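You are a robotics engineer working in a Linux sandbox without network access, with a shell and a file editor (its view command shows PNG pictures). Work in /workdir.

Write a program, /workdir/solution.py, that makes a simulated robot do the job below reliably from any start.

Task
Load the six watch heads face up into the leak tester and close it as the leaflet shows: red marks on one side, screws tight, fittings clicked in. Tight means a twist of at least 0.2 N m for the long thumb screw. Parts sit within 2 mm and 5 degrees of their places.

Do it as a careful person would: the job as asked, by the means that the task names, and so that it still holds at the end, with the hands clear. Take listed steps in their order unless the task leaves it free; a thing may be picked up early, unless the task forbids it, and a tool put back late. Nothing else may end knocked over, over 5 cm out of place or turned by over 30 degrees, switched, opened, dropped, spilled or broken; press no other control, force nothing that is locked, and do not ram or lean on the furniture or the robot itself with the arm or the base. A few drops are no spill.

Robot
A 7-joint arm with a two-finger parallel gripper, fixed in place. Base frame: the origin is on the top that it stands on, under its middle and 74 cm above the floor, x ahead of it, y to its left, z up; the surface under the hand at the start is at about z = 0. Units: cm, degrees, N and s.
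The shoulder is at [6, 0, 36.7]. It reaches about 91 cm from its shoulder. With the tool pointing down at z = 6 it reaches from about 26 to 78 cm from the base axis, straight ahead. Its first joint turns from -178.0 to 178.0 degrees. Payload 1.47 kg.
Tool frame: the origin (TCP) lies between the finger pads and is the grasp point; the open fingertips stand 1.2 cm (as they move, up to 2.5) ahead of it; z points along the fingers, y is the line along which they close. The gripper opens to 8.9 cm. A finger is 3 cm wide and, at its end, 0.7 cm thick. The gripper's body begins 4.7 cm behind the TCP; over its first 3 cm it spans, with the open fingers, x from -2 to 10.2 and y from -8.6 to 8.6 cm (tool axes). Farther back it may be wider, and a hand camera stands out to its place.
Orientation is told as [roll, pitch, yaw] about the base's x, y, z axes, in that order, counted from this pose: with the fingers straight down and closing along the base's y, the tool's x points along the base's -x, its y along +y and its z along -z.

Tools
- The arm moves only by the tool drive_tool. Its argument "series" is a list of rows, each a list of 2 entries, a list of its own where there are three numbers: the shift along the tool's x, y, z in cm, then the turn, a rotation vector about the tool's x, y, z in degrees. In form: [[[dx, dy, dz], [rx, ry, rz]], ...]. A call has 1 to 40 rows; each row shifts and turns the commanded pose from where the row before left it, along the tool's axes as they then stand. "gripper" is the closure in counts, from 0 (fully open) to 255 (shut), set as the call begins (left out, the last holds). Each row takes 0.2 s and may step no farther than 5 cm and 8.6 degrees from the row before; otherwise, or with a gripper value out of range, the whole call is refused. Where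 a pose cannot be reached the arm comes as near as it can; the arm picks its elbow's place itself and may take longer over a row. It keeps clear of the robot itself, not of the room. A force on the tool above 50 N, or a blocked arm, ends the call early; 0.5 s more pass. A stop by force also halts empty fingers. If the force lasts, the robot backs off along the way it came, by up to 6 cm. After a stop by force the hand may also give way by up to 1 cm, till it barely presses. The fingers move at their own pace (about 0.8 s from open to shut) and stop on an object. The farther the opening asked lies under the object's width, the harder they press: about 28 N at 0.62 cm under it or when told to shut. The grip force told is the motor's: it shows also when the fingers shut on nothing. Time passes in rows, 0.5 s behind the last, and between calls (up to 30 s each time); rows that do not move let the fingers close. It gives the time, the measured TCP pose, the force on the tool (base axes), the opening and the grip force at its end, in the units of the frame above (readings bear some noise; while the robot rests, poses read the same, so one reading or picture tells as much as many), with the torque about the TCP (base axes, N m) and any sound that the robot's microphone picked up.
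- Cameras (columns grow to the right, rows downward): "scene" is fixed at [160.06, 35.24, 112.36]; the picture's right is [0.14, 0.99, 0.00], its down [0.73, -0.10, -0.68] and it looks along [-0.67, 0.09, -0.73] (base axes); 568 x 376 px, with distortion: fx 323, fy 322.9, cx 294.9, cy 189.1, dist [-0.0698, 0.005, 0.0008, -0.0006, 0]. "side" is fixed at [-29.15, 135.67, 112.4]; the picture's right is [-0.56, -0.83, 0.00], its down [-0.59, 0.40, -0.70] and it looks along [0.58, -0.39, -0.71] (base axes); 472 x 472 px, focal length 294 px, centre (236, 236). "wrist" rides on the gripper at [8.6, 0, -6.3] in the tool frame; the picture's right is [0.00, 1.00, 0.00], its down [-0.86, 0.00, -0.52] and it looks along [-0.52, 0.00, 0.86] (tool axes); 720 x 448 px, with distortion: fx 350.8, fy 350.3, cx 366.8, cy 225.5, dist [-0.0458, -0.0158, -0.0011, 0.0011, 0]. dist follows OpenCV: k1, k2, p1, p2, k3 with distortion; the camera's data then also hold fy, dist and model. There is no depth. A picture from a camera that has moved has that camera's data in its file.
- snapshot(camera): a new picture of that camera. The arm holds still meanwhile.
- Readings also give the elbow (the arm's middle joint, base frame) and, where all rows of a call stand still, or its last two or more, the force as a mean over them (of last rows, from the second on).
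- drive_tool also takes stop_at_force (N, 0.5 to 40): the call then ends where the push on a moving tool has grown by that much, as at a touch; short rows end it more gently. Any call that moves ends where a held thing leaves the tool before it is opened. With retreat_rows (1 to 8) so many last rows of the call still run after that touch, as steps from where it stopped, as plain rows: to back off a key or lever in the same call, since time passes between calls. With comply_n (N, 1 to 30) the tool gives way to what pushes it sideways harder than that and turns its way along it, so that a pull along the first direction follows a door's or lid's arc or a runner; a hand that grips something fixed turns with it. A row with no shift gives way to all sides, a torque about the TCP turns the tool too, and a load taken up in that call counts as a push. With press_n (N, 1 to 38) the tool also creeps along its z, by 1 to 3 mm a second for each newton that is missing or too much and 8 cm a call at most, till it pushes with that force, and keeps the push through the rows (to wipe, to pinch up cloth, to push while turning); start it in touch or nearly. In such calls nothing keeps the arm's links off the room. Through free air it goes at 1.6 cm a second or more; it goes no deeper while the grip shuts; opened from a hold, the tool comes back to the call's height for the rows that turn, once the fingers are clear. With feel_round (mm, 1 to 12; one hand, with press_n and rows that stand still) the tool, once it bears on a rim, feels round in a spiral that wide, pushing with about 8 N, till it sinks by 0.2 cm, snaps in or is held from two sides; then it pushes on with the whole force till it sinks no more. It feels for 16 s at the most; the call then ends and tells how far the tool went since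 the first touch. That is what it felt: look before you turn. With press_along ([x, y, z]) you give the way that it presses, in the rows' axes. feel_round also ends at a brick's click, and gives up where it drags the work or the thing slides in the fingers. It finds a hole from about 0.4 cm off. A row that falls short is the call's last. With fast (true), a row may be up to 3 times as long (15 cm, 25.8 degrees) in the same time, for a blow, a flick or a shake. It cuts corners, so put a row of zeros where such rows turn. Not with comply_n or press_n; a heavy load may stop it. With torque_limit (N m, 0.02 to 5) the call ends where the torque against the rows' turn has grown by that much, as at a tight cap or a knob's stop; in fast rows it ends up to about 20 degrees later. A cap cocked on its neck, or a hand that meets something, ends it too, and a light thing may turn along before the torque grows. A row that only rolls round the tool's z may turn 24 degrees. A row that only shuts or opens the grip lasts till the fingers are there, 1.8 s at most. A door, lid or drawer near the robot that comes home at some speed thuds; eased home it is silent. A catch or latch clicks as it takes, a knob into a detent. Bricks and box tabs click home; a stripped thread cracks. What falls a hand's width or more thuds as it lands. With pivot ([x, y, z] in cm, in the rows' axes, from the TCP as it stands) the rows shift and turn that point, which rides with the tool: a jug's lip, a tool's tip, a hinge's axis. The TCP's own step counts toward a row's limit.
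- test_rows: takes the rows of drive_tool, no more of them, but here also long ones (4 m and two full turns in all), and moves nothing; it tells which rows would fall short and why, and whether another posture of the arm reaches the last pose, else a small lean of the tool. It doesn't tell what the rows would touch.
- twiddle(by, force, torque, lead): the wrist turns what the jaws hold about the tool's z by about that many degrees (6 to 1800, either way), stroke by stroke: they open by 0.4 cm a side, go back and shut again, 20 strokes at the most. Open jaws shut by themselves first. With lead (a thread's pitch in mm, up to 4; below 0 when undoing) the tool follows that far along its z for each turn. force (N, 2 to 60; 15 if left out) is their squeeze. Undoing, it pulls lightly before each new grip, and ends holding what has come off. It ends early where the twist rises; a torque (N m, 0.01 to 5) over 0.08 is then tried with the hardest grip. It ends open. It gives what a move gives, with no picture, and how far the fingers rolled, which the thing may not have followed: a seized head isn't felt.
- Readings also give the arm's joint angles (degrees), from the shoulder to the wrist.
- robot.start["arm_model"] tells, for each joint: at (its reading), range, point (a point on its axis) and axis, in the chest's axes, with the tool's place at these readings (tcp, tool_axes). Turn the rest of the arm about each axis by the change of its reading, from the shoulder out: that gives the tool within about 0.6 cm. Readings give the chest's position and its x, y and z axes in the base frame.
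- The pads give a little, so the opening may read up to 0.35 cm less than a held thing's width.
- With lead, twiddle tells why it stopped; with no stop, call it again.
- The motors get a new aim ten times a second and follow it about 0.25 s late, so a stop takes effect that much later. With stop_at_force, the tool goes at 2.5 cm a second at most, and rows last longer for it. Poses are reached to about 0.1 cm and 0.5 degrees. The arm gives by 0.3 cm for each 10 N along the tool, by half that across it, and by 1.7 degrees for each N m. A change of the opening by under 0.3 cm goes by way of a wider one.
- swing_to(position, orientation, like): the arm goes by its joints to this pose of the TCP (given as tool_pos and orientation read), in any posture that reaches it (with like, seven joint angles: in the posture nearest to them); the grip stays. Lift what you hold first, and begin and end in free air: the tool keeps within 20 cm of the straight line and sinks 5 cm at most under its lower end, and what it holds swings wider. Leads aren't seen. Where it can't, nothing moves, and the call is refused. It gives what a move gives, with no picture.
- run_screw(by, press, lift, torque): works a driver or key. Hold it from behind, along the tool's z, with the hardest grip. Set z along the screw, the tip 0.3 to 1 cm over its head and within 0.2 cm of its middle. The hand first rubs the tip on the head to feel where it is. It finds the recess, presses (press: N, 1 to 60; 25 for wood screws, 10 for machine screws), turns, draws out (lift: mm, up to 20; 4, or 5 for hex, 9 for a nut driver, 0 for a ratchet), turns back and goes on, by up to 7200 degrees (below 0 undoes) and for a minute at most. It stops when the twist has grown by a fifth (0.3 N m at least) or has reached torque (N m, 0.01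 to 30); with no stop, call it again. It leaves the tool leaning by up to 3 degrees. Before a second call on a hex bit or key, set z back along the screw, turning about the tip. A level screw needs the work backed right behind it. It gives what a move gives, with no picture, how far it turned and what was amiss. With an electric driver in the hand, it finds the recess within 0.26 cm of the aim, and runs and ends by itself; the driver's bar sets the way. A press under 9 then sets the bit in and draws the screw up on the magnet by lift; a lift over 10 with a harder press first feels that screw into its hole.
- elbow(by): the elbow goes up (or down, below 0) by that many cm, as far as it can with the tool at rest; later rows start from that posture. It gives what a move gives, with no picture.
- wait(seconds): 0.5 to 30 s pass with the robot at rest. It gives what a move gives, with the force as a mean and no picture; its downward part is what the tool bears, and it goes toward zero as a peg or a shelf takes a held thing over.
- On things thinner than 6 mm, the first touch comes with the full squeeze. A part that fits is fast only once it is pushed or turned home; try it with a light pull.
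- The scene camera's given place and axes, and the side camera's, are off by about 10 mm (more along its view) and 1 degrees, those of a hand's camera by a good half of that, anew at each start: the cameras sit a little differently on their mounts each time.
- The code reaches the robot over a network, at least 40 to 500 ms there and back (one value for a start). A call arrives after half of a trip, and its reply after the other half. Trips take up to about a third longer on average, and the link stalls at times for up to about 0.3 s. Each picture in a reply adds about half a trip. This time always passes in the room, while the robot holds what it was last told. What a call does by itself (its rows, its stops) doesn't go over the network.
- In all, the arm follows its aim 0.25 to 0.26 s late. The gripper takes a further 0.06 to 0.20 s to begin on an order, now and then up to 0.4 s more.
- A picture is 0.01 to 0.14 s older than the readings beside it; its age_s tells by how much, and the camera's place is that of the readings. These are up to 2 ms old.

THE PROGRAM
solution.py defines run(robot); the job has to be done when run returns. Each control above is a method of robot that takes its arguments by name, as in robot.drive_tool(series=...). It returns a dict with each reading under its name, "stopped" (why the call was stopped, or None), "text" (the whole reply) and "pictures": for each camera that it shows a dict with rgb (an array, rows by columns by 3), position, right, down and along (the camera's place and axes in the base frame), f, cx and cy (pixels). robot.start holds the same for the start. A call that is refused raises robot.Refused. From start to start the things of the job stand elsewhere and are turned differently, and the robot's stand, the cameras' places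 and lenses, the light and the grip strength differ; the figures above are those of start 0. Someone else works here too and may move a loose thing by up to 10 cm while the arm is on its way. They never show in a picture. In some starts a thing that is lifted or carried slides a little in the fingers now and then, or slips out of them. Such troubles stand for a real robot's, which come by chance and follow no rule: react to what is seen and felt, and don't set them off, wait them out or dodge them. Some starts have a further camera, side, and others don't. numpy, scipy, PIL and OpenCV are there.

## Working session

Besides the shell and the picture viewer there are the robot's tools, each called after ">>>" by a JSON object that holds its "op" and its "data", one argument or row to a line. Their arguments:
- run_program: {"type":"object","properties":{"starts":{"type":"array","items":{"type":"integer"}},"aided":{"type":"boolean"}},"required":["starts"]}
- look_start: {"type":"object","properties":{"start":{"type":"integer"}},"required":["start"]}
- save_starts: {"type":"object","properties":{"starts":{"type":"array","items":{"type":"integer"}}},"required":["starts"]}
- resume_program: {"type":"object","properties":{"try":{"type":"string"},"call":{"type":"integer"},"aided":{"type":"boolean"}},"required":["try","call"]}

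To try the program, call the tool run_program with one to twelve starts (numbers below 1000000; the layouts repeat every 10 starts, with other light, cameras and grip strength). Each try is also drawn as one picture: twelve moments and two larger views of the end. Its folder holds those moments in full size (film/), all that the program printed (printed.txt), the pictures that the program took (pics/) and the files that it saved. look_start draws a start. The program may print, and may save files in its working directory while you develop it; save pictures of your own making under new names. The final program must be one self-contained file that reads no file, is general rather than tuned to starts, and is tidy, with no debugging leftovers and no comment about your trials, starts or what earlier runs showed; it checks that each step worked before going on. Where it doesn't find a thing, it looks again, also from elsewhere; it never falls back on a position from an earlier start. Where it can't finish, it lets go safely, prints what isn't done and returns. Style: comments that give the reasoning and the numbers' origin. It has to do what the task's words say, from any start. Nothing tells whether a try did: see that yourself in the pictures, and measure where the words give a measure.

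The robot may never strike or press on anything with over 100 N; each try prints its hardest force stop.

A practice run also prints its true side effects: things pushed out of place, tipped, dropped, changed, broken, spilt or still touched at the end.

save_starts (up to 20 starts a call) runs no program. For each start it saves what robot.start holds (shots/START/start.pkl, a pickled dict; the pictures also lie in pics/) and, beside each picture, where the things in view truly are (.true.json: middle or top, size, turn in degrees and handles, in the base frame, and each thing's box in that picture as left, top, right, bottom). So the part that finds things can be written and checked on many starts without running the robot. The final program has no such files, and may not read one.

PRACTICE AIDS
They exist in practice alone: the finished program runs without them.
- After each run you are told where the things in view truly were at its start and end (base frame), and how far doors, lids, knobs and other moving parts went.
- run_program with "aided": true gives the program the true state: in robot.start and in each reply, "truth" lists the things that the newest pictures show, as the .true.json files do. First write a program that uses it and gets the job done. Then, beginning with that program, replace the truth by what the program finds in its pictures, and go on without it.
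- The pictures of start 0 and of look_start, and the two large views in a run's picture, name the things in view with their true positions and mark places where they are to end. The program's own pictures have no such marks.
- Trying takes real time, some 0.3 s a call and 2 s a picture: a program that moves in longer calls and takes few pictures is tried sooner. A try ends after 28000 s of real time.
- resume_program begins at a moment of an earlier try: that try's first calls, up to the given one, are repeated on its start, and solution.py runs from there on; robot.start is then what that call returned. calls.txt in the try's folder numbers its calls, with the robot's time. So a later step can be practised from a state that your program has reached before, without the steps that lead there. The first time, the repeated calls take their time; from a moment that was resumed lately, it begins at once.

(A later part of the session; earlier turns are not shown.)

```bash
cd /workdir && ls && wc -l src/*.py && cat build.py && cat src/p1_base.py src/p2_vision.py
```

```text
ba.py
build.py
dev.py
e1.py
e2.py
e3.py
lg.sh
lib0.py
lib1.py
meas.py
mont.py
pics
runs
shots
sm.sh
solution.py
src
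start0
sv.py
t1.py
t10.py
t11.py
t12.py
t2.py
t3.py
t4.py
t5.py
t6.py
t7.py
t8.py
t9.py
v
   76 src/devtail.py
  138 src/p1_base.py
  270 src/p2_vision.py
  157 src/p3_parts.py
  164 src/p4_arm.py
  175 src/p5_bench.py
  215 src/p6_job.py
  111 src/p7_job.py
 1306 total
"""build.py [final] [stop=K] [state=runs/X/stateKK.pkl] [exp=file.py]"""
import sys,glob,base64,pickle
a=dict(x.split('=') if '=' in x else (x,1) for x in sys.argv[1:])
s=''.join(open(f).read() for f in sorted(glob.glob('/workdir/src/p[0-9]*.py')))
if 'final' in a:
    import re
    s=re.sub(r'\n *note\(.*\)(?=\n)','',s)
else:
    s+=open('/workdir/src/devtail.py').read()
    st=''
    if 'state' in a:
        b=open(a['state'],'rb').read(); st=base64.b64encode(b).decode(); print('resume at call',pickle.loads(b)['n'])
    s+=f"STATE={st!r}\nSTOP={a.get('stop',99)}\nNOTURN={a.get('noturn',0)}\n"
    if 'exp' in a: s+=open(a['exp']).read()
compile(s,'solution.py','exec')
open('/workdir/solution.py','w').write(s)
"""Load six watch heads into the leak tester and close it, in the leaflet's order:
rack, three heads, rack, three heads, tube, lid, four screws, pump, valve, gauge.

Everything is found with the hand camera, by laying the parts' known outlines over its
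pictures. Units are cm, degrees and N. A pose is a 4 x 4 matrix in the base frame.
"""
import itertools
import re

import cv2
import numpy as np
from scipy.ndimage import gaussian_filter1d
from scipy.spatial.transform import Rotation


class Trouble(Exception):
    """A step did not work, and trying again did not help."""


class Lost(Trouble):
    """A part is not where it should be. It is likeliest to lie near one of `places`."""

    def __init__(self, part, places):
        super().__init__(f"the {part.kind.name} keeps getting away")
        self.places = places


# ----------------------------------------------------------------------------------------
# Poses
# ----------------------------------------------------------------------------------------

UP = np.array([0.0, 0.0, 1.0])
FINGERS_DOWN = np.diag([-1.0, 1.0, -1.0])       # the tool's axes at orientation [0, 0, 0]


def wrap(angle, period=360.0):
    return (angle + period / 2) % period - period / 2


def unit(v):
    return v / np.linalg.norm(v, axis=-1, keepdims=True)


def turn(vector):
    """The rotation matrix of a rotation vector in degrees."""
    return cv2.Rodrigues(np.radians(np.asarray(vector, float)))[0]


def turn_vector(matrix):
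    return Rotation.from_matrix(matrix).as_rotvec(degrees=True)


def pose(place, axes=np.eye(3)):
    result = np.eye(4)
    result[:3, :3], result[:3, 3] = axes, place
    return result


def upright(place, yaw=0.0):
    return pose(place, turn(UP * yaw))


def shifted(frame, by):
    return pose(frame[:3, 3] + by, frame[:3, :3])


def raised(frame, by):
    return shifted(frame, UP * by)


def carry(frame, points):
    """Points given in a frame, told in the frame's parent."""
    return np.asarray(points, float) @ frame[:3, :3].T + frame[:3, 3]


def inverse(frame):
    return pose(-frame[:3, :3].T @ frame[:3, 3], frame[:3, :3].T)


def yaw_of(frame):
    """Works for parts and for the tool, whose y axis stays level in this job."""
    return np.degrees(np.arctan2(-frame[0, 1], frame[1, 1]))


def lean_of(frame):
    return np.degrees(np.arccos(np.clip(frame[2, 2], -1, 1)))


def apart(a, b):
    """The level distance between two poses."""
    return np.linalg.norm(a[:2, 3] - b[:2, 3])


def tool_axes(orientation):
    return Rotation.from_euler("xyz", orientation, degrees=True).as_matrix() @ FINGERS_DOWN


def orientation_of(frame):
    return Rotation.from_matrix(frame[:3, :3] @ FINGERS_DOWN).as_euler("xyz", degrees=True)


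def on_circle(radius, angle, z=0.0):
    return np.array([radius * np.cos(np.radians(angle)), radius * np.sin(np.radians(angle)), z])


# ----------------------------------------------------------------------------------------
# The hand
# ----------------------------------------------------------------------------------------

# The hand camera's data-sheet pose in the tool frame (columns: right, down, along).
CAMERA = pose([8.6, 0, -6.3], np.array([[0, 1, 0], [-0.8557, 0, -0.5175], [-0.5175, 0, 0.8557]]).T)
FINGER_HALF = 1.5                               # a finger is 3 cm wide


def fingertip(width):
    """How far the tips stand ahead of the TCP. They swing on 5.5 cm links, which gives the
    data sheet's 1.2 cm when open and 2.5 cm at most."""
    return np.sqrt(5.5 ** 2 - (width / 2 - 0.9) ** 2) - 3.0


def finger_outline(width, side, profile):
    """Tool-frame points of one finger, from (thickness, distance behind the tip) pairs."""
    return np.array([[x, side * (width / 2 + thick), fingertip(width) - back]
                     for x in (-FINGER_HALF, 0, FINGER_HALF) for thick, back in profile])


def hand_points(width):
    """Points on the hand's underside: fingers, knuckles, body and camera. The body's are
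    the data sheet's (it begins 4.7 cm behind the TCP and reaches out to x = 10.2)."""
    profile = [(0, 0), (0.7, 0), (1.2, 1), (1.3, 2.2), (1.6, 3.5), (2.9, 4.3), (4.15, 5.2)]
    body = [[x, y, -4.7] for x in (-2, 0, 2) for y in np.linspace(-5.5, 5.5, 9)]
    camera = [[x, y, -4.7] for x in np.linspace(3.2, 10.4, 7) for y in np.linspace(-3, 3, 5)]
    back = [[x, y, -7.7] for x in (-4, 11) for y in (-4, -2, 0, 2, 4)]
    back += [on_circle(5, angle, z) for angle in range(0, 360, 45) for z in (-15, -25)]
    return np.vstack([finger_outline(width, 1, profile), finger_outline(width, -1, profile),
                      body, camera, back])


# ----------------------------------------------------------------------------------------
# Outlines, and laying them over pictures
# ----------------------------------------------------------------------------------------

# Mixes of red, green and blue. An edge is told by the mix that falls from inside to outside.
LIGHT = np.array([1, 1, 1]) / 3
RED = np.array([1.0, -1, 0])
DEEP_RED = np.array([0.5, -1, 0])               # also tells red in shadow from lit wood
BLUE = np.array([-1.0, 0, 1])
SMOKY = np.array([-1.2, 0.8, -0.15])            # greener and darker
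CREAM = np.array([0.7, 0.7, -0.7])
ANY = np.zeros(3)                               # any change of colour will do
ALL, NEAR, FAR = 0, 1, -1                       # the side, seen from the camera, where it shows


class Outline:
    """The edges of a part in its own frame: z up, the origin under its middle."""

    def __init__(self):
        self.rows = np.zeros((0, 13))           # point, outward normal, tangent, mix, side
        self.flanks = []                        # upright cylinders whose sides show as edges
        self.solids = []                        # upright cylinders that hide what is behind

    def _add(self, points, normals, mix, side):
        n = len(points)
        self.rows = np.vstack([self.rows, np.c_[points, normals, np.cross(UP, normals),
                                                np.tile(mix, (n, 1)), np.full(n, side)]])
        return self

    def rim(self, centre, radius, mix, side=ALL, count=48):
        normals = np.array([on_circle(1, a) for a in np.arange(count) * 360 / count])
        return self._add(centre + radius * normals, normals, mix, side)

    def box(self, centre, half_x, half_y, mix, side=ALL, count=20):
        half = np.array([half_x, half_y, 0])
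        for normal in np.array([[1, 0, 0], [0, 1, 0], [-1, 0, 0], [0, -1, 0]]):
            along = np.linspace(-0.85, 0.85, count)[:, None] * np.cross(UP, normal)
            self._add(centre + (normal + along) * half, np.tile(normal, (count, 1)), mix, side)
        return self

    def post(self, x, y, radius, low, high, mix, count=48):
        """A cylinder of one colour: only its silhouette shows."""
        self.rim((x, y, high), radius, mix, FAR, count).rim((x, y, low), radius, mix, NEAR, count)
        return self.flank(x, y, radius, low, high, mix).solid(x, y, radius, low, high)

    def flank(self, x, y, radius, low, high, mix):
        self.flanks.append((x, y, radius, low, high, mix))
        return self

    def solid(self, x, y, radius, low, high):
        self.solids.append((x, y, radius, low, high))
        return self

    def seen_from(self, eye):
        """The rows that show from a point of the part's frame."""
        facing = np.sum(unit(eye - self.rows[:, :3]) * self.rows[:, 3:6], axis=1)
        rows = [self.rows[(self.rows[:, 12] == ALL) | (facing * self.rows[:, 12] > 0.02)]]
        for x, y, radius, low, high, mix in self.flanks:
            dx, dy = eye[0] - x, eye[1] - y
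            distance = np.hypot(dx, dy)
            count = int(7 * (high - low) * distance / np.hypot(distance, eye[2] - high))
            for side in (1, -1) if distance > 2 * radius and count > 1 else ():
                angle = np.arctan2(dy, dx) + side * np.arccos(radius / distance)
                normal = on_circle(1, np.degrees(angle))
                rows.append([np.r_[normal * radius + (x, y, z), normal, UP, mix, ALL]
                             for z in np.linspace(low + 0.1, high - 0.1, count)])
        rows = np.vstack(rows)
        return rows[~hidden(rows[:, :3], eye, self.solids, -0.03)]


def hidden(points, eye, solids, margin):
    """Which points lie behind one of the upright cylinders (x, y, radius, low, high)."""
    result = np.zeros(len(points), bool)
    ray = eye - points
    for x, y, radius, low, high in solids:
        enter, leave = [(z - points[:, 2]) / ray[:, 2] for z in (low, high - 0.02)]
        offset = (x, y) - points[:, :2]
        nearest = np.sum(offset * ray[:, :2], axis=1) / (np.sum(ray[:, :2] ** 2, axis=1) + 1e-9)
        nearest = np.clip(nearest, np.maximum(enter, 0), np.maximum(leave, 0))
        miss = np.linalg.norm(offset - nearest[:, None] * ray[:, :2], axis=1)
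        result |= (leave > 0) & (miss < radius + margin)
    return result


class View:
    """A picture of the hand camera. `mount` is the camera's true pose within its told one; all
    views share this one array, so that the calibration also corrects earlier views."""

    def __init__(self, picture, width, mount):
        self.rgb = picture["rgb"].astype(np.float32)
        self.lens = picture
        axes = np.array([picture["right"], picture["down"], picture["along"]]).T
        self.told = pose(picture["position"], Rotation.from_matrix(axes).as_matrix())
        self.tool = self.told @ inverse(CAMERA)
        self.mount = mount
        self.width = width

    @property
    def camera(self):
        return self.told @ self.mount

    def project(self, points, camera=None):
        """Pixels of base-frame points; far outside the picture for what is out of view."""
        local = carry(inverse(self.camera if camera is None else camera), points)
        depth = np.maximum(local[..., 2], 1e-3)
        x, y = local[..., 0] / depth, local[..., 1] / depth
        r2 = x * x + y * y
        k1, k2, p1, p2, k3 = self.lens["dist"]
        gain = 1 + r2 * (k1 + r2 * (k2 + r2 * k3))
        u = self.lens["f"] * (x * gain + 2 * p1 * x * y + p2 * (r2 + 2 * x * x))
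        v = self.lens["fy"] * (y * gain + p1 * (r2 + 2 * y * y) + 2 * p2 * x * y)
        pixels = np.stack([u + self.lens["cx"], v + self.lens["cy"]], axis=-1)
        pixels[r2 > 2.2] = -1000                # past the corners the lens formula folds back
        return pixels

    def free(self):
        """255 where the fingers do not cover the picture."""
        mask = np.zeros(self.rgb.shape[:2], np.uint8)
        mask[4:-4, 4:-4] = 255
        for side, profile in itertools.product((1, -1), (
                [(-0.05, -0.05), (0.95, -0.05), (-0.05, 4), (1.1, 4)],
                [(-0.05, 3), (2.0, 3), (-0.05, 5.5), (2.8, 5.5)])):
            corners = self.project(carry(self.tool, finger_outline(self.width, side, profile)))
            hull = cv2.convexHull(corners[corners[:, 0] > -999].astype(np.int32))
            if hull is not None:
                cv2.fillConvexPoly(mask, hull, 0)
        return cv2.erode(mask, np.ones((5, 5), np.uint8))

    def sample(self, pixels, image=None, method=cv2.INTER_LINEAR):
        pixels = pixels.astype(np.float32)
        return cv2.remap(self.rgb if image is None else image,
                         pixels[..., 0], pixels[..., 1], method)

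    def colours(self, points):
        """The colours at those base-frame points that show."""
        pixels = self.project(np.asarray(points, float))[None]
        return self.sample(pixels)[0][self.sample(pixels, self.free())[0] == 255]

    def edges(self, outline, frame, reach, blockers):
        """Searches `reach` pixels across each edge of the outline for the steepest fall of its
        colour mix. Gives the points, where they were seen, the search's direction, and how
        many points were in view."""
        eye = self.camera[:3, 3]
        rows = outline.seen_from(carry(inverse(frame), eye))
        points = carry(frame, rows[:, :3])
        pixels = self.project(points)
        shows = ~hidden(points, eye, blockers, 0.15)
        if len(rows):
            shows &= self.sample(pixels[None], self.free())[0] == 255
        rows, points, pixels = rows[shows], points[shows], pixels[shows]
        if not len(rows):
            return rows[:, :3], pixels, pixels, 0
        outward, along = [self.project(points + 0.01 * rows[:, k:k + 3] @ frame[:3, :3].T) - pixels
                          for k in (3, 6)]
        across = unit(along[:, ::-1] * (1, -1) + 1e-9)
        across *= np.sign(np.sum(across * outward, axis=1))[:, None]
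        steps = np.arange(-reach - 2, reach + 2.01, 0.25)
        profile = self.sample(pixels[:, None] + steps[:, None] * across[:, None],
                              method=cv2.INTER_CUBIC)
        slope = 4 * gaussian_filter1d(profile, 2.5, axis=1, order=1)     # levels per pixel
        mix = rows[:, None, 9:12]
        fall = np.where(mix.any(axis=2), -np.sum(slope * mix, axis=2),
                        np.linalg.norm(slope, axis=2) / 1.7)
        fall *= 1 - 0.4 * (steps / (reach + 2)) ** 2                     # nearer edges first
        best = np.argmax(fall[:, 8:-8], axis=1) + 8
        before, peak, after = [fall[np.arange(len(best)), best + k] for k in (-1, 0, 1)]
        found = (peak >= before) & (peak >= after) & (peak > 3)          # grain stays under 3
        offset = steps[best] + 0.125 * (before - after) / np.minimum(before - 2 * peak + after, -1e-6)
        seen = pixels + offset[:, None] * across
        return rows[found, :3], seen[found], across[found], len(rows)


def slide(direction, spread):
    """A way in which a fit may move a part, scaled to how far it is likely to."""
    return np.r_[np.asarray(direction) * spread, 0, 0, 0]


def swivel(axis, spread, lever=np.zeros(3)):
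    """The same for a turn; `lever` runs from the pivot to the part's origin."""
    return np.r_[np.cross(np.radians(axis * spread), lever), axis * spread]


def nudged(frame, twist):
    return pose(frame[:3, 3] + twist[:3], turn(twist[3:]) @ frame[:3, :3])


LEVEL = [slide((1, 0, 0), 2), slide((0, 1, 0), 2)]
SPIN = [swivel(UP, 10)]
HEIGHT = [slide(UP, 1)]
LEAN = [swivel(axis, 5) for axis in np.eye(3)[:2]]


class Fit:
    """Moves an outline along `freedoms` until it lies on the edges in the views. With
    `calibrate`, the camera's mount is fitted too. `match` is the share of the points in view
    that end within a pixel of an edge; `count` is the number of points in view."""

    def __init__(self, outline, frame, views, freedoms, reaches=(6, 3, 2), blockers=(),
                 calibrate=False):
        twists = np.array(freedoms).reshape(-1, 6)
        mount = views[0].mount
        first_mount = mount.copy()

        def state(x):
            # The data sheet has the mount off by about 0.6 cm and 0.6 degrees.
            return (nudged(frame, x[:len(twists)] @ twists),
                    nudged(first_mount, 0.6 * x[len(twists):]) if calibrate else first_mount)

        def misses(x):
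            part, camera = state(x)
            return np.concatenate([
                np.sum((view.project(carry(part, points), view.told @ camera) - seen) * across, 1)
                for view, (points, seen, across, _) in zip(views, edges)])

        x = np.zeros(len(twists) + 6 * calibrate)
        for reach in reaches:
            edges = [view.edges(outline, state(x)[0], reach, blockers) for view in views]
            for _ in range(4 if len(x) else 0):
                # Gauss-Newton with Cauchy weights. Neighbouring points err together, so each
                # counts as good to a pixel only, against the freedoms' likely spread.
                miss = misses(x)
                slopes = np.array([(misses(x + 1e-3 * e) - miss) / 1e-3 for e in np.eye(len(x))])
                weighted = slopes / (1 + (miss / max(0.4, reach / 4)) ** 2)
                x -= np.linalg.solve(weighted @ slopes.T + np.eye(len(x)), weighted @ miss + x)
            mount[:] = state(x)[1]
        self.frame = state(x)[0]
        self.count = sum(edge[3] for edge in edges)
        # The outlines are good to 0.5 mm, which is more than a pixel from close up.
        distance = min(np.linalg.norm((view.camera - self.frame)[:3, 3]) for view in views)
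        slack = max(1, 0.07 * views[0].lens["f"] / distance)
        self.match = np.sum(np.abs(misses(x)) < slack) / max(self.count, 1)


def ring_places(views, height, rings, limit):
    """The likeliest places of a round part. Each view is laid flat on the plane at `height`,
    where the part's rings (radius, colour mix) are true circles. A place scores by the share
    of them along which the mix falls outward, averaged over the views that show it."""
    cell = 0.15
    eyes = np.array([view.camera[:2, 3] for view in views])
    xs, ys = [np.arange(eyes[:, k].min() - 42, eyes[:, k].max() + 42, cell) for k in (0, 1)]
    grid = np.dstack(np.meshgrid(xs, ys) + (np.full((len(ys), len(xs)), height),))
    total, cover = np.zeros((2,) + grid.shape[:2], np.float32)
    for view in views:
        pixels = view.project(grid)
        shows = (view.sample(pixels, view.free()) == 255).astype(np.float32)
        shows *= np.linalg.norm(grid - view.camera[:3, 3], axis=2) < 60  # too coarse beyond
        flat = cv2.GaussianBlur(view.sample(pixels), (0, 0), 1.0)
        for radius, mix in rings:
            span = np.arange(-int(radius / cell) - 3, int(radius / cell) + 4) * cell
            offsets = np.meshgrid(span, span)
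            distance = np.hypot(*offsets) + 1e-6
            band = np.exp(-((distance - radius) / cell) ** 2)
            band /= band.sum() * len(rings)
            tone = flat @ mix.astype(np.float32)
            slopes = [cv2.Sobel(tone, -1, 1 - k, k, scale=1 / 8) for k in (0, 1)]
            weight = shows / np.sqrt(slopes[0] ** 2 + slopes[1] ** 2 + 3 ** 2)
            for slope, offset in zip(slopes, offsets):
                total -= cv2.filter2D(slope * weight, -1, band * offset / distance)
            cover += cv2.filter2D(shows, -1, band)
    score = total / (cover + 0.4)               # a place barely seen must not win by chance
    places = []
    for _ in range(limit):
        row, column = np.unravel_index(np.argmax(score), score.shape)
        if score[row, column] < 0.25:
            break
        places.append(grid[row, column])
        cv2.circle(score, (int(column), int(row)), int(1.5 * rings[0][0] / cell), 0, -1)
    return places
```

```bash
cd /workdir && cat src/p3_parts.py src/p4_arm.py
```

```text
# ----------------------------------------------------------------------------------------
# The parts. Their sizes were measured from close pictures, to about 0.2 mm.
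# ----------------------------------------------------------------------------------------

TRAY = 0.6                                      # the trays' top
FLOOR = 1.2                                     # the top of the tester's base plate
CORNERS = [(5.4, 5.4), (-5.4, -5.4), (5.4, -5.4), (-5.4, 5.4)]      # screws, crosswise
BUSH_TOP = 2.35
POCKETS = [on_circle(2.87, angle, 0.3) for angle in (90, 210, 330)]  # in a rack's frame
RACK_STEP = 1.8                                 # a rack's hub carries the next rack this high
TUBE_HEIGHT = 5.0
LID_UNDER, LID_TOP = 0.6, 1.6                   # the lid's plate, over its spigot's end


class Kind:
    """What is known of one kind of part.
    rest: the height of its foot in the tray. solids: (x, y, radius, top) cylinders round it.
    rings: (height over its foot, [(radius, mix)]) by which it is searched for.
    marks: points whose `mark_mix` is highest at the right yaw, which repeats by `period`."""

    def __init__(self, name, number, rest, outline, rings, solids, marks=(), mark_mix=None,
                 period=None):
        self.name, self.number, self.rest, self.outline = name, number, rest, outline
        self.rings, self.solids = rings, solids
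        self.marks, self.mark_mix, self.period = np.array(marks), mark_mix, period
        self.freedoms = LEVEL + (SPIN if period else [])
        self.bare = outline                     # its outline when it is out of its holder


def base_kind():
    """Its frame has the red mark on the -x side, as the lid's has."""
    outline = Outline().box((0, 0, FLOOR), 7.45, 7.45, BLUE, FAR)
    outline.box((-6.85, 0, FLOOR), 0.43, 2.2, RED, count=8)
    outline.rim((0, 0, 1.78), 5.68, LIGHT, NEAR, 90).rim((0, 0, FLOOR), 5.68, LIGHT, FAR, 90)
    outline.rim((0, 0, 1.78), 6.07, -LIGHT, FAR, 90).rim((0, 0, FLOOR), 6.07, -LIGHT, NEAR, 90)
    for x, y in CORNERS:
        outline.rim((x, y, BUSH_TOP), 0.76, -BLUE, FAR, 20).solid(x, y, 0.76, FLOOR, BUSH_TOP)
    marks = [(-6.85, y, FLOOR) for y in np.linspace(-2.2, 2.2, 9)]
    return Kind("tester base", 1, 0, outline, (1.5, [(5.6, LIGHT), (6.15, -LIGHT)]),
                [(0, 0, 7.5, FLOOR)] + [(x, y, 0.8, BUSH_TOP) for x, y in CORNERS],
                marks, RED, 360)


def rack_kind():
    """Its three-cornered socket is turned like the base's peg at the same yaw."""
    outline = Outline().rim((0, 0, 0.3), 5.04, CREAM, count=120).solid(0, 0, 0.8, 0.3, 2.2)
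    marks = []
    for pocket in POCKETS:
        outline.rim(pocket, 1.99, LIGHT, FAR)   # the shaded inner wall of a pocket
        marks += [pocket + on_circle(2.04, angle, 0.1) for angle in range(0, 360, 12)]
    return Kind("watch rack", 2, TRAY, outline, (0.3, [(5.04, CREAM)]),
                [(0, 0, 5.05, 0.3), (0, 0, 0.8, 2.4)], marks, -LIGHT, 120)


def head_kind():
    """The orange ring shows only on the face."""
    outline = Outline().rim((0, 0, 1.03), 1.69, RED).rim((0, 0, 1.03), 1.455, -RED)
    outline.rim((0, 0, 0.89), 1.925, -LIGHT, FAR).rim((0, 0, 0.1), 1.925, -LIGHT, NEAR)
    return Kind("watch head", 6, 1.05, outline, (1.03, [(1.75, RED), (1.4, -RED)]), [(0, 0, 1.95, 1.05)])


def tube_kind():
    outline = Outline().rim((0, 0, 0), 5.2, -SMOKY, FAR, 120).rim((0, 0, 0), 5.6, SMOKY, NEAR, 120)
    outline.rim((0, 0, TUBE_HEIGHT), 5.6, SMOKY, FAR, 120)
    outline.rim((0, 0, TUBE_HEIGHT), 5.2, -SMOKY, NEAR, 120)
    outline.flank(0, 0, 5.6, 0, TUBE_HEIGHT, SMOKY)
    return Kind("chamber tube", 1, TRAY, outline, (TUBE_HEIGHT, [(5.6, SMOKY)]), [(0, 0, 5.6, TUBE_HEIGHT)])


def lid_kind():
    outline = Outline().box((0, 0, LID_TOP), 6.59, 6.59, BLUE, FAR, 30)
    outline.box((0, 0, LID_UNDER), 6.59, 6.59, BLUE, NEAR, 30)
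    outline.box((-6.0, 0, LID_TOP), 0.45, 2.2, RED, count=8)
    outline.rim((0, 0, 3.2), 1.61, -BLUE, FAR).solid(0, 0, 1.6, LID_TOP, 3.2)
    for x, y in CORNERS:
        outline.rim((x, y, LID_TOP), 0.35, -BLUE, count=12)
    for x in (-4, 4):
        outline.rim((x, 0, LID_TOP), 1.29, -BLUE, count=30).solid(x, 0, 0.76, LID_TOP, 2.6)
    marks = [(-6.0, y, LID_TOP) for y in np.linspace(-2.2, 2.2, 9)]
    return Kind("lid", 1, TRAY, outline, (3.2, [(1.61, -BLUE)]), [(0, 0, 9.3, LID_TOP), (0, 0, 1.6, 3.2), (-4, 0, 0.8, 2.6), (4, 0, 0.8, 2.6)],
                marks, RED, 360)


def screw_kind():
    outline, bare = [Outline().post(0, 0, 1.26, 6.0, 7.0, -LIGHT) for _ in range(2)]
    kind = Kind("thumb screw", 4, 0.8, outline, (6.8, [(1.3, -LIGHT)]), [(0, 0, 1.3, 7.1)])
    kind.bare = bare.flank(0, 0, 0.29, 0, 4.5, ANY).rim((0, 0, 0), 0.29, ANY, NEAR, 24)
    return kind


def pump_kind():
    outline, bare = [Outline().rim((0, 0, 1.2), 0.98, ANY, NEAR).flank(0, 0, 1.02, 1.2, 6.3, ANY)
                     .solid(0, 0, 1.18, 7.1, 7.6) for _ in range(2)]
    outline.rim((0, 0, 7.58), 1.18, -LIGHT, FAR)
    kind = Kind("hand pump", 1, 0.8, outline, (7.5, [(1.2, -LIGHT)]), [(0, 0, 1.2, 7.9)])
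    kind.bare = bare                            # in the hand its cap is black on black
    return kind


def valve_kind():
    outline = Outline().post(0, 0, 0.855, 1.56, 2.86, DEEP_RED)
    return Kind("bleed valve", 1, 0.8, outline, (2.6, [(0.9, RED)]), [(0, 0, 0.9, 2.9)])


def gauge_kind():
    outline = Outline().rim((0, 0, 3.18), 1.905, LIGHT, count=60)
    outline.rim((0, 0, 3.18), 0.155, -LIGHT, count=30)      # the needle's hub
    return Kind("pressure gauge", 1, 0.8, outline, (3.18, [(1.95, LIGHT)]), [(0, 0, 2.1, 3.2)])


BASE, RACK, HEAD, TUBE, LID = base_kind(), rack_kind(), head_kind(), tube_kind(), lid_kind()
SCREW, PUMP, VALVE, GAUGE = screw_kind(), pump_kind(), valve_kind(), gauge_kind()
KINDS = (RACK, HEAD, TUBE, LID, SCREW, PUMP, VALVE, GAUGE)


def best_yaw(kind, place, views):
    """The yaw, to 2 degrees, at which a part's marks show best."""
    yaws = np.arange(0, kind.period, 2.0)
    points = np.array([carry(upright(place, yaw), kind.marks) for yaw in yaws])
    score = np.zeros(len(yaws))
    for view in views:
        pixels = view.project(points)
        shows = view.sample(pixels, view.free()) == 255
        if shows.any():
            tone = view.sample(pixels) @ kind.mark_mix
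            score += np.sum((tone - np.median(tone[shows])) * shows, axis=1)
    return yaws[np.argmax(score)]


def search(kind, views, rest=None, reaches=(6, 3, 2)):
    """Fits of the kind's outline at its likeliest places in the views, the best first."""
    rest = kind.rest if rest is None else rest
    height, rings = kind.rings
    fits = []
    for place in ring_places(views, rest + height, rings, kind.number + 4):
        place = place - UP * height
        frame = upright(place, best_yaw(kind, place, views) if kind.period else 0)
        fits.append(Fit(kind.outline, frame, views, kind.freedoms, reaches))
    return sorted(fits, key=lambda fit: -fit.match)


def search_fallen(kind, views):
    """The same for a part that may lie aslant, on the table or on anything up to the lid."""
    height, rings = kind.rings
    freedoms = kind.freedoms + HEIGHT + LEAN
    fits = []
    for view, rest in itertools.product(views, np.arange(0, 8, 1.5)):
        for place in ring_places([view], rest + height, rings, kind.number + 2):
            place = place - UP * height
            frame = upright(place, best_yaw(kind, place, [view]) if kind.period else 0)
            fit = Fit(kind.outline, frame, [view], freedoms, (10, 6, 3, 2))
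            if fit.match > 0.35:
                fits.append(Fit(kind.outline, fit.frame, views, freedoms, (15, 10, 6, 3, 2)))
    return sorted((fit for fit in fits if -0.5 < fit.frame[2, 3] < 10),
                  key=lambda fit: -fit.match * fit.count)


# ----------------------------------------------------------------------------------------
# The arm
# ----------------------------------------------------------------------------------------

SHOULDER = np.array([6.0, 0.0, 36.7])
HIGH = 36.0                                     # a height that clears the leaflet with any load
STILL = [[0, 0, 0], [0, 0, 0]]                  # a row that lets 0.2 s pass


def hand_pose(place, yaw, pitch=0.0):
    """A tool pose with the fingers closing level. Pitch raises the camera's side."""
    return pose(place, tool_axes([0, pitch, yaw]))


def azimuth(place):
    return np.degrees(np.arctan2(place[1] - SHOULDER[1], place[0] - SHOULDER[0]))


def polar(tool):
    """Azimuth, radius, height, roll, pitch and heading. At heading 0 the camera is on the far
    side and the last joint in the middle of its range."""
    place = tool[:3, 3]
    roll, pitch, yaw = orientation_of(tool)
    return np.array([azimuth(place), np.linalg.norm((place - SHOULDER)[:2]), place[2],
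                     roll, pitch, wrap(yaw - azimuth(place) - 180)])


def from_polar(values):
    angle, radius, height, roll, pitch, heading = values
    return pose(SHOULDER * (1, 1, 0) + on_circle(radius, angle, height),
                tool_axes([roll, pitch, angle + 180 + heading]))


def arc(start, goal, pace=4.0):
    """Poses from start to goal round the first joint, so that the wrist never winds up."""
    first, change = polar(start), polar(goal) - polar(start)
    change[0] = wrap(change[0])
    length = np.hypot(np.linalg.norm(change[1:3]),
                      np.radians(change[0]) * (first[1] + max(change[1], 0)))
    angle = np.linalg.norm([change[3], change[4], change[0] + change[5]])
    count = int(max(length / pace, angle / 8)) + 1
    return [from_polar(first + change * k / count) for k in range(1, count + 1)]


def line(start, goal, pace=4.0):
    shift, vector = goal[:3, 3] - start[:3, 3], turn_vector(goal[:3, :3] @ start[:3, :3].T)
    count = int(max(np.linalg.norm(shift) / pace, np.linalg.norm(vector) / 8)) + 1
    return [nudged(start, np.r_[shift, vector] * k / count) for k in range(1, count + 1)]


def in_reach(tool):
    """Whether the arm gets there with its elbow up. By the arm's model the wrist point lies
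    24.7 cm behind the TCP and 7.6 cm inward; the elbow's limits keep it between 13.4 and
    64.9 cm from the shoulder. A sideways lean uses up the last joint's +-175 degrees."""
    along = tool[:3, 2]
    flange = tool[:3, 3] - 24.7 * along - SHOULDER
    outward = unit(flange * (1, 1, 0))
    stretch = np.linalg.norm(flange - 7.6 * unit(outward - (outward @ along) * along))
    sideways = np.degrees(np.arcsin(abs(np.cross(outward, along)[2])))
    return 14.0 < stretch < 63.6 and abs(polar(tool)[5]) + 2 * sideways < 150


class Arm:
    """`tool` is the measured pose. `aim` is the commanded one, from which rows count."""

    def __init__(self, robot):
        self.robot = robot
        self.sounds = []
        self._read(robot.start)
        self.aim = self.tool

    def _read(self, reply):
        self.reply = reply
        self.tool = pose(reply["tool_pos"], tool_axes(reply["orientation"]))
        self.width = reply["grip_width"]
        self.force = np.array(reply["ft_force"])
        self.joints = reply["joint angles"]
        self.sounds += re.findall("[a-z]+", str(reply.get("heard") or ""))

    def call(self, name, **arguments):
        """A control that moves the tool in a way of its own."""
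        self._read(getattr(self.robot, name)(**arguments))
        self.aim = self.tool

    def follow(self, poses, rest=0, **options):
        """Drives through the poses and rests for some rows. False if it was stopped."""
        steps = [inverse(a) @ b for a, b in zip([self.aim] + poses, poses)]
        rows = [[step[:3, 3].tolist(), turn_vector(step[:3, :3]).tolist()] for step in steps]
        rows += [STILL] * rest
        for first in range(0, len(rows), 40):
            self._read(self.robot.drive_tool(series=rows[first:first + 40], **options))
            if self.reply["stopped"]:
                break
        start, self.aim = self.aim, poses[-1] if poses else self.aim
        if self.reply["stopped"] and poses:     # the aim is left on the rows' line, by the tool
            way = self.aim[:3, 3] - start[:3, 3]
            share = (self.aim[:3, 3] - self.tool[:3, 3]) @ way / (way @ way + 1e-9)
            self.aim = shifted(self.aim, -share * way)
        miss = np.linalg.norm(self.aim[:3, 3] - self.tool[:3, 3])
        twist = np.linalg.norm(turn_vector(self.aim[:3, :3] @ self.tool[:3, :3].T))
        if miss > 0.8 or twist > 3:
            self.aim = self.tool
            return False
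        return not self.reply["stopped"]

    def move(self, goal, pace=4.0, **options):
        return self.follow(line(self.aim, goal, pace), **options)

    def rise(self, by, **options):
        return self.move(raised(self.aim, by), **options)

    def fingers(self, width):
        """Sets the opening, which falls by 0.0357 cm a count from 9 cm. 0 grips."""
        counts = 255 if width == 0 else int(np.clip((9.0 - width) / 0.0357, 0, 255))
        self.follow([], rest=1, gripper=counts)

    def swing(self, goal):
        """Goes to the goal by the joints, with the elbow over the line to the hand and the wrist
        unwound, where every joint has room."""
        angle, _, _, _, _, heading = polar(goal)
        self.call("swing_to", position=goal[:3, 3].tolist(),
                  orientation=orientation_of(goal).tolist(),
                  like=[float(angle), 0, 0, 120, 0, 40, float(-heading)])
        self.aim = goal

    def steer(self, goal):
        """The joints stick by 1 mm or so, and each small move shakes them loose, so the miss
        that is measured is made up for in small moves."""
        self.move(goal, 0.5)
        for _ in range(3):
            miss = (goal[:3, 3] - self.tool[:3, 3]) * (1, 1, 0)
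            if np.linalg.norm(miss) < 0.06:
                break
            self.move(shifted(self.aim, 0.6 * miss))

    def straighten(self):
        """The elbow drifts sideways as the hand turns, and in the end into a joint's limit.
        Raising it as far as it goes brings it back over the line to the hand."""
        if abs(self.joints[2]) > 15:
            self._read(self.robot.elbow(by=20))

    def twisted(self):
        """Passing a singular posture can turn the shoulder or the wrist right over."""
        return max(abs(self.joints[2]), abs(self.joints[4])) > 90

    def untwist(self, goal):
        """Swings into a plain posture over the goal. That can take the hand far off its line,
        so it is done at a height that clears the leaflet."""
        self.rise(max(HIGH - self.aim[2, 3], 0))
        options = (raised(goal, HIGH - goal[2, 3]),
                   from_polar([azimuth(self.aim[:3, 3]), 44, HIGH, 0, 0, 0]))
        for tool in filter(in_reach, options):
            try:
                return self.swing(tool)
            except self.robot.Refused:
                continue

    def unwind(self):
        """Rolls the last joint back to the middle of its range."""
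        count = int(abs(self.joints[6]) / 8) + 1
        self.follow([self.aim @ upright((0, 0, 0), -self.joints[6] * k / count)
                     for k in range(1, count + 1)])
```

```bash
cd /workdir && cat src/p5_bench.py
```

```text
# ----------------------------------------------------------------------------------------
# The bench: what stands where, and how the hand gets about
# ----------------------------------------------------------------------------------------

SURE = 0.55                                     # true fits match 0.7 and more, false ones 0.45


class Part:
    def __init__(self, kind, frame):
        self.kind, self.frame = kind, frame
        self.fitted = False                     # it sits in the tester

    def solids(self, frame=None):
        """Rows of (x, y, radius, low, top) in the base frame."""
        frame = self.frame if frame is None else frame
        return [(*carry(frame, (x, y, 0))[:2], radius, frame[2, 3], frame[2, 3] + top)
                for x, y, radius, top in self.kind.solids]


def gaps(points, solids):
    """For each point, about how far it is from the nearest solid."""
    x, y, radius, _, top = np.array(solids).T
    sideways = np.hypot(points[:, :1] - x, points[:, 1:2] - y) - radius
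    return np.maximum(sideways, points[:, 2:] - top).min(axis=1)


def view_pose(target, distance, heading, pitch):
    """The tool pose that has the target in the middle of the picture."""
    tool = hand_pose(target, azimuth(target) + 180 + heading, pitch)
    return shifted(tool, target - carry(tool @ CAMERA, (0, 0, distance)))


class Bench:
    def __init__(self, robot):
        self.arm = Arm(robot)
        self.mount = np.eye(4)
        self.base = None
        self.parts = []
        self.stands = []                        # solids that stay when their part is gone
        self.unknown = 9.0                      # how high things not yet found may reach
        self.held = None                        # the part in the hand
        self.in_hand = None                     # its frame in the tool's

    def solids(self, without=None):
        """All that the hand must keep off: trays, holders, parts and the leaflet's stand,
        which is 42 cm long and 27 cm high and begins 18 cm to the base's +y side."""
        leaflet = [(*carry(self.base.frame, (x, 27, 0))[:2], 9, 0, 27) for x in range(-18, 19, 6)]
        return [(0, 0, 500, 0, self.unknown)] + leaflet + self.stands + self.blockers(without)

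    def blockers(self, without=None):
        return [solid for part in [self.base] + self.parts
                if part is not without and part is not self.held for solid in part.solids()]

    def route(self, goal):
        """Up, over and down to the goal, as low as leaves 1.5 cm to spare."""
        start, points = self.arm.aim, hand_points(self.arm.width)
        if self.held:
            reach = max(solid[2] for solid in self.held.kind.solids)
            foot = [on_circle(r, a) for r in (reach / 2, reach) for a in range(0, 360, 15)]
            points = np.vstack([points, carry(self.in_hand, foot)])
        solids = self.solids()
        for height in np.arange(min(start[2, 3], goal[2, 3], HIGH), HIGH + 1, 1.0):
            first, last = [raised(end, max(height - end[2, 3], 0)) for end in (start, goal)]
            if all(gaps(carry(tool, points), solids).min() > 1.5
                   for tool in [first] + arc(first, last, 1.5)):
                break
        return line(start, first) + arc(first, last) + line(last, goal)

    def travel(self, goal):
        """Goes to the goal; a second time from a fresh posture if the arm does not get there,
        or ends so twisted that it may not get on."""
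        arm = self.arm
        for fresh in (arm.twisted(), True):
            if fresh:
                note("UNTWIST", arm.joints)
                arm.untwist(goal)
            way = self.route(goal)
            arrived = arm.follow(way, rest=1)
            if self.held:
                self.check_held(way)
            if arrived:
                arm.straighten()
                if fresh or self.held or not arm.twisted():
                    return
        raise Trouble("the hand was stopped on its way")

    def look(self):
        picture = self.arm.robot.snapshot(camera="wrist")["pictures"]["wrist"]
        return View(picture, self.arm.width, self.mount)

    def look_from(self, tool):
        self.travel(tool)
        return self.look()

    def views_of(self, target, distance):
        """Two views of a place from different sides, as far as the hand gets there."""
        views = []
        for side in (1, -1):
            options = [view_pose(target, distance + more, side * heading, pitch)
                       for more in (0, 6) for heading in (35, 70, 15, 110)
                       for pitch in (15, 25, 5, 35, -5, 45, -15)]
            for tool in filter(in_reach, options):
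                if gaps(carry(tool, hand_points(self.arm.width)), self.solids()).min() > 2:
                    views.append(self.look_from(tool))
                    break
        return views

    def find_base(self):
        """Looks straight down from 36 cm, well over the leaflet, turning farther and farther
        from where the hand began."""
        arm = self.arm
        arm.rise(max(HIGH - arm.aim[2, 3], 0), gripper=0)
        first = azimuth(arm.aim[:3, 3])
        for offset in (0, 20, -20, 45, -45, 70, -70):
            arm.swing(from_polar([first + offset, 44, HIGH, 0, 25, 0]))
            view = self.look()
            for fit in search(BASE, [view], reaches=(10, 6, 3, 2))[:1]:
                if fit.match > 0.3 and self.calibrate(fit.frame, view):
                    return
        raise Trouble("the tester's base is nowhere to be seen")

    def calibrate(self, frame, first_view):
        """Fits the camera's mount and the base together. The mount is off by up to 1.2 cm, and
        only views that differ in heading and pitch tell that from an error in the place."""
        self.base = Part(BASE, frame)
        centre = frame[:3, 3] + UP * FLOOR
        views = [first_view] + [
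            self.look_from(view_pose(centre, *where))
            for where in ((25, 60, 20), (24, 125, 0), (22, 0, 0), (24, -125, 0), (22, -60, 10))]
        fit = Fit(BASE.outline, frame, views, BASE.freedoms, (30, 20, 12, 6, 3, 2, 2), calibrate=True)
        self.base.frame = fit.frame
        if fit.match < 0.7:
            self.mount[:] = np.eye(4)
        return fit.match >= 0.7

    def survey(self):
        """Finds the parts in the trays, which lie at the base's two ends."""
        views = [view for x in (25, -25)
                 for view in self.views_of(carry(self.base.frame, (x, -2, 0)), 33)]
        for kind in KINDS:
            fits = [fit for fit in search(kind, views) if fit.match > SURE][:kind.number]
            self.parts += [Part(kind, fit.frame) for fit in fits]
        for kind in KINDS:
            while sum(part.kind is kind for part in self.parts) < kind.number:
                self.hunt(kind, [])
        self.stands = [(*p.frame[:2, 3], 0.8, 0, 6.8) for p in self.parts if p.kind is SCREW]
        self.unknown = TRAY

    def hunt(self, kind, places):
        """Looks for a part whose place is not known: first at these places, then all over."""
        others = [part.frame for part in self.parts if part.kind is kind]
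        around = [carry(self.base.frame, (x, y, 0))
                  for y in (0, -15, 12) for x in (18, -18, 34, -34, 0)]
        freedoms = kind.freedoms + HEIGHT + LEAN
        for place in list(places) + around:
            views = self.views_of(place, 28)
            fits = [fit for fit in search_fallen(kind, views) if fit.match > 0.35 and
                    all(np.linalg.norm((fit.frame - other)[:3, 3]) > 1 for other in others)]
            note("hunt", kind.name, place, *fits[:3])
            for fit in fits[:1]:
                views = self.views_of(fit.frame[:3, 3], 22) or views
                for reaches in ((10, 6, 3), (3, 2)):
                    fit = Fit(kind.outline, fit.frame, views, freedoms, reaches, self.blockers())
                # A small lean is as likely an error of the fit as the truth.
                level = Fit(kind.outline, upright(fit.frame[:3, 3], yaw_of(fit.frame)), views,
                            kind.freedoms + HEIGHT, (3, 2), self.blockers())
                note("closer", fit, level)
                if lean_of(fit.frame) < 10 and level.match >= fit.match:
                    fit = level
                if fit.match > SURE:
                    self.parts.append(Part(kind, fit.frame))
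                    return self.parts[-1]
        raise Trouble(f"a {kind.name} is nowhere to be seen")
```

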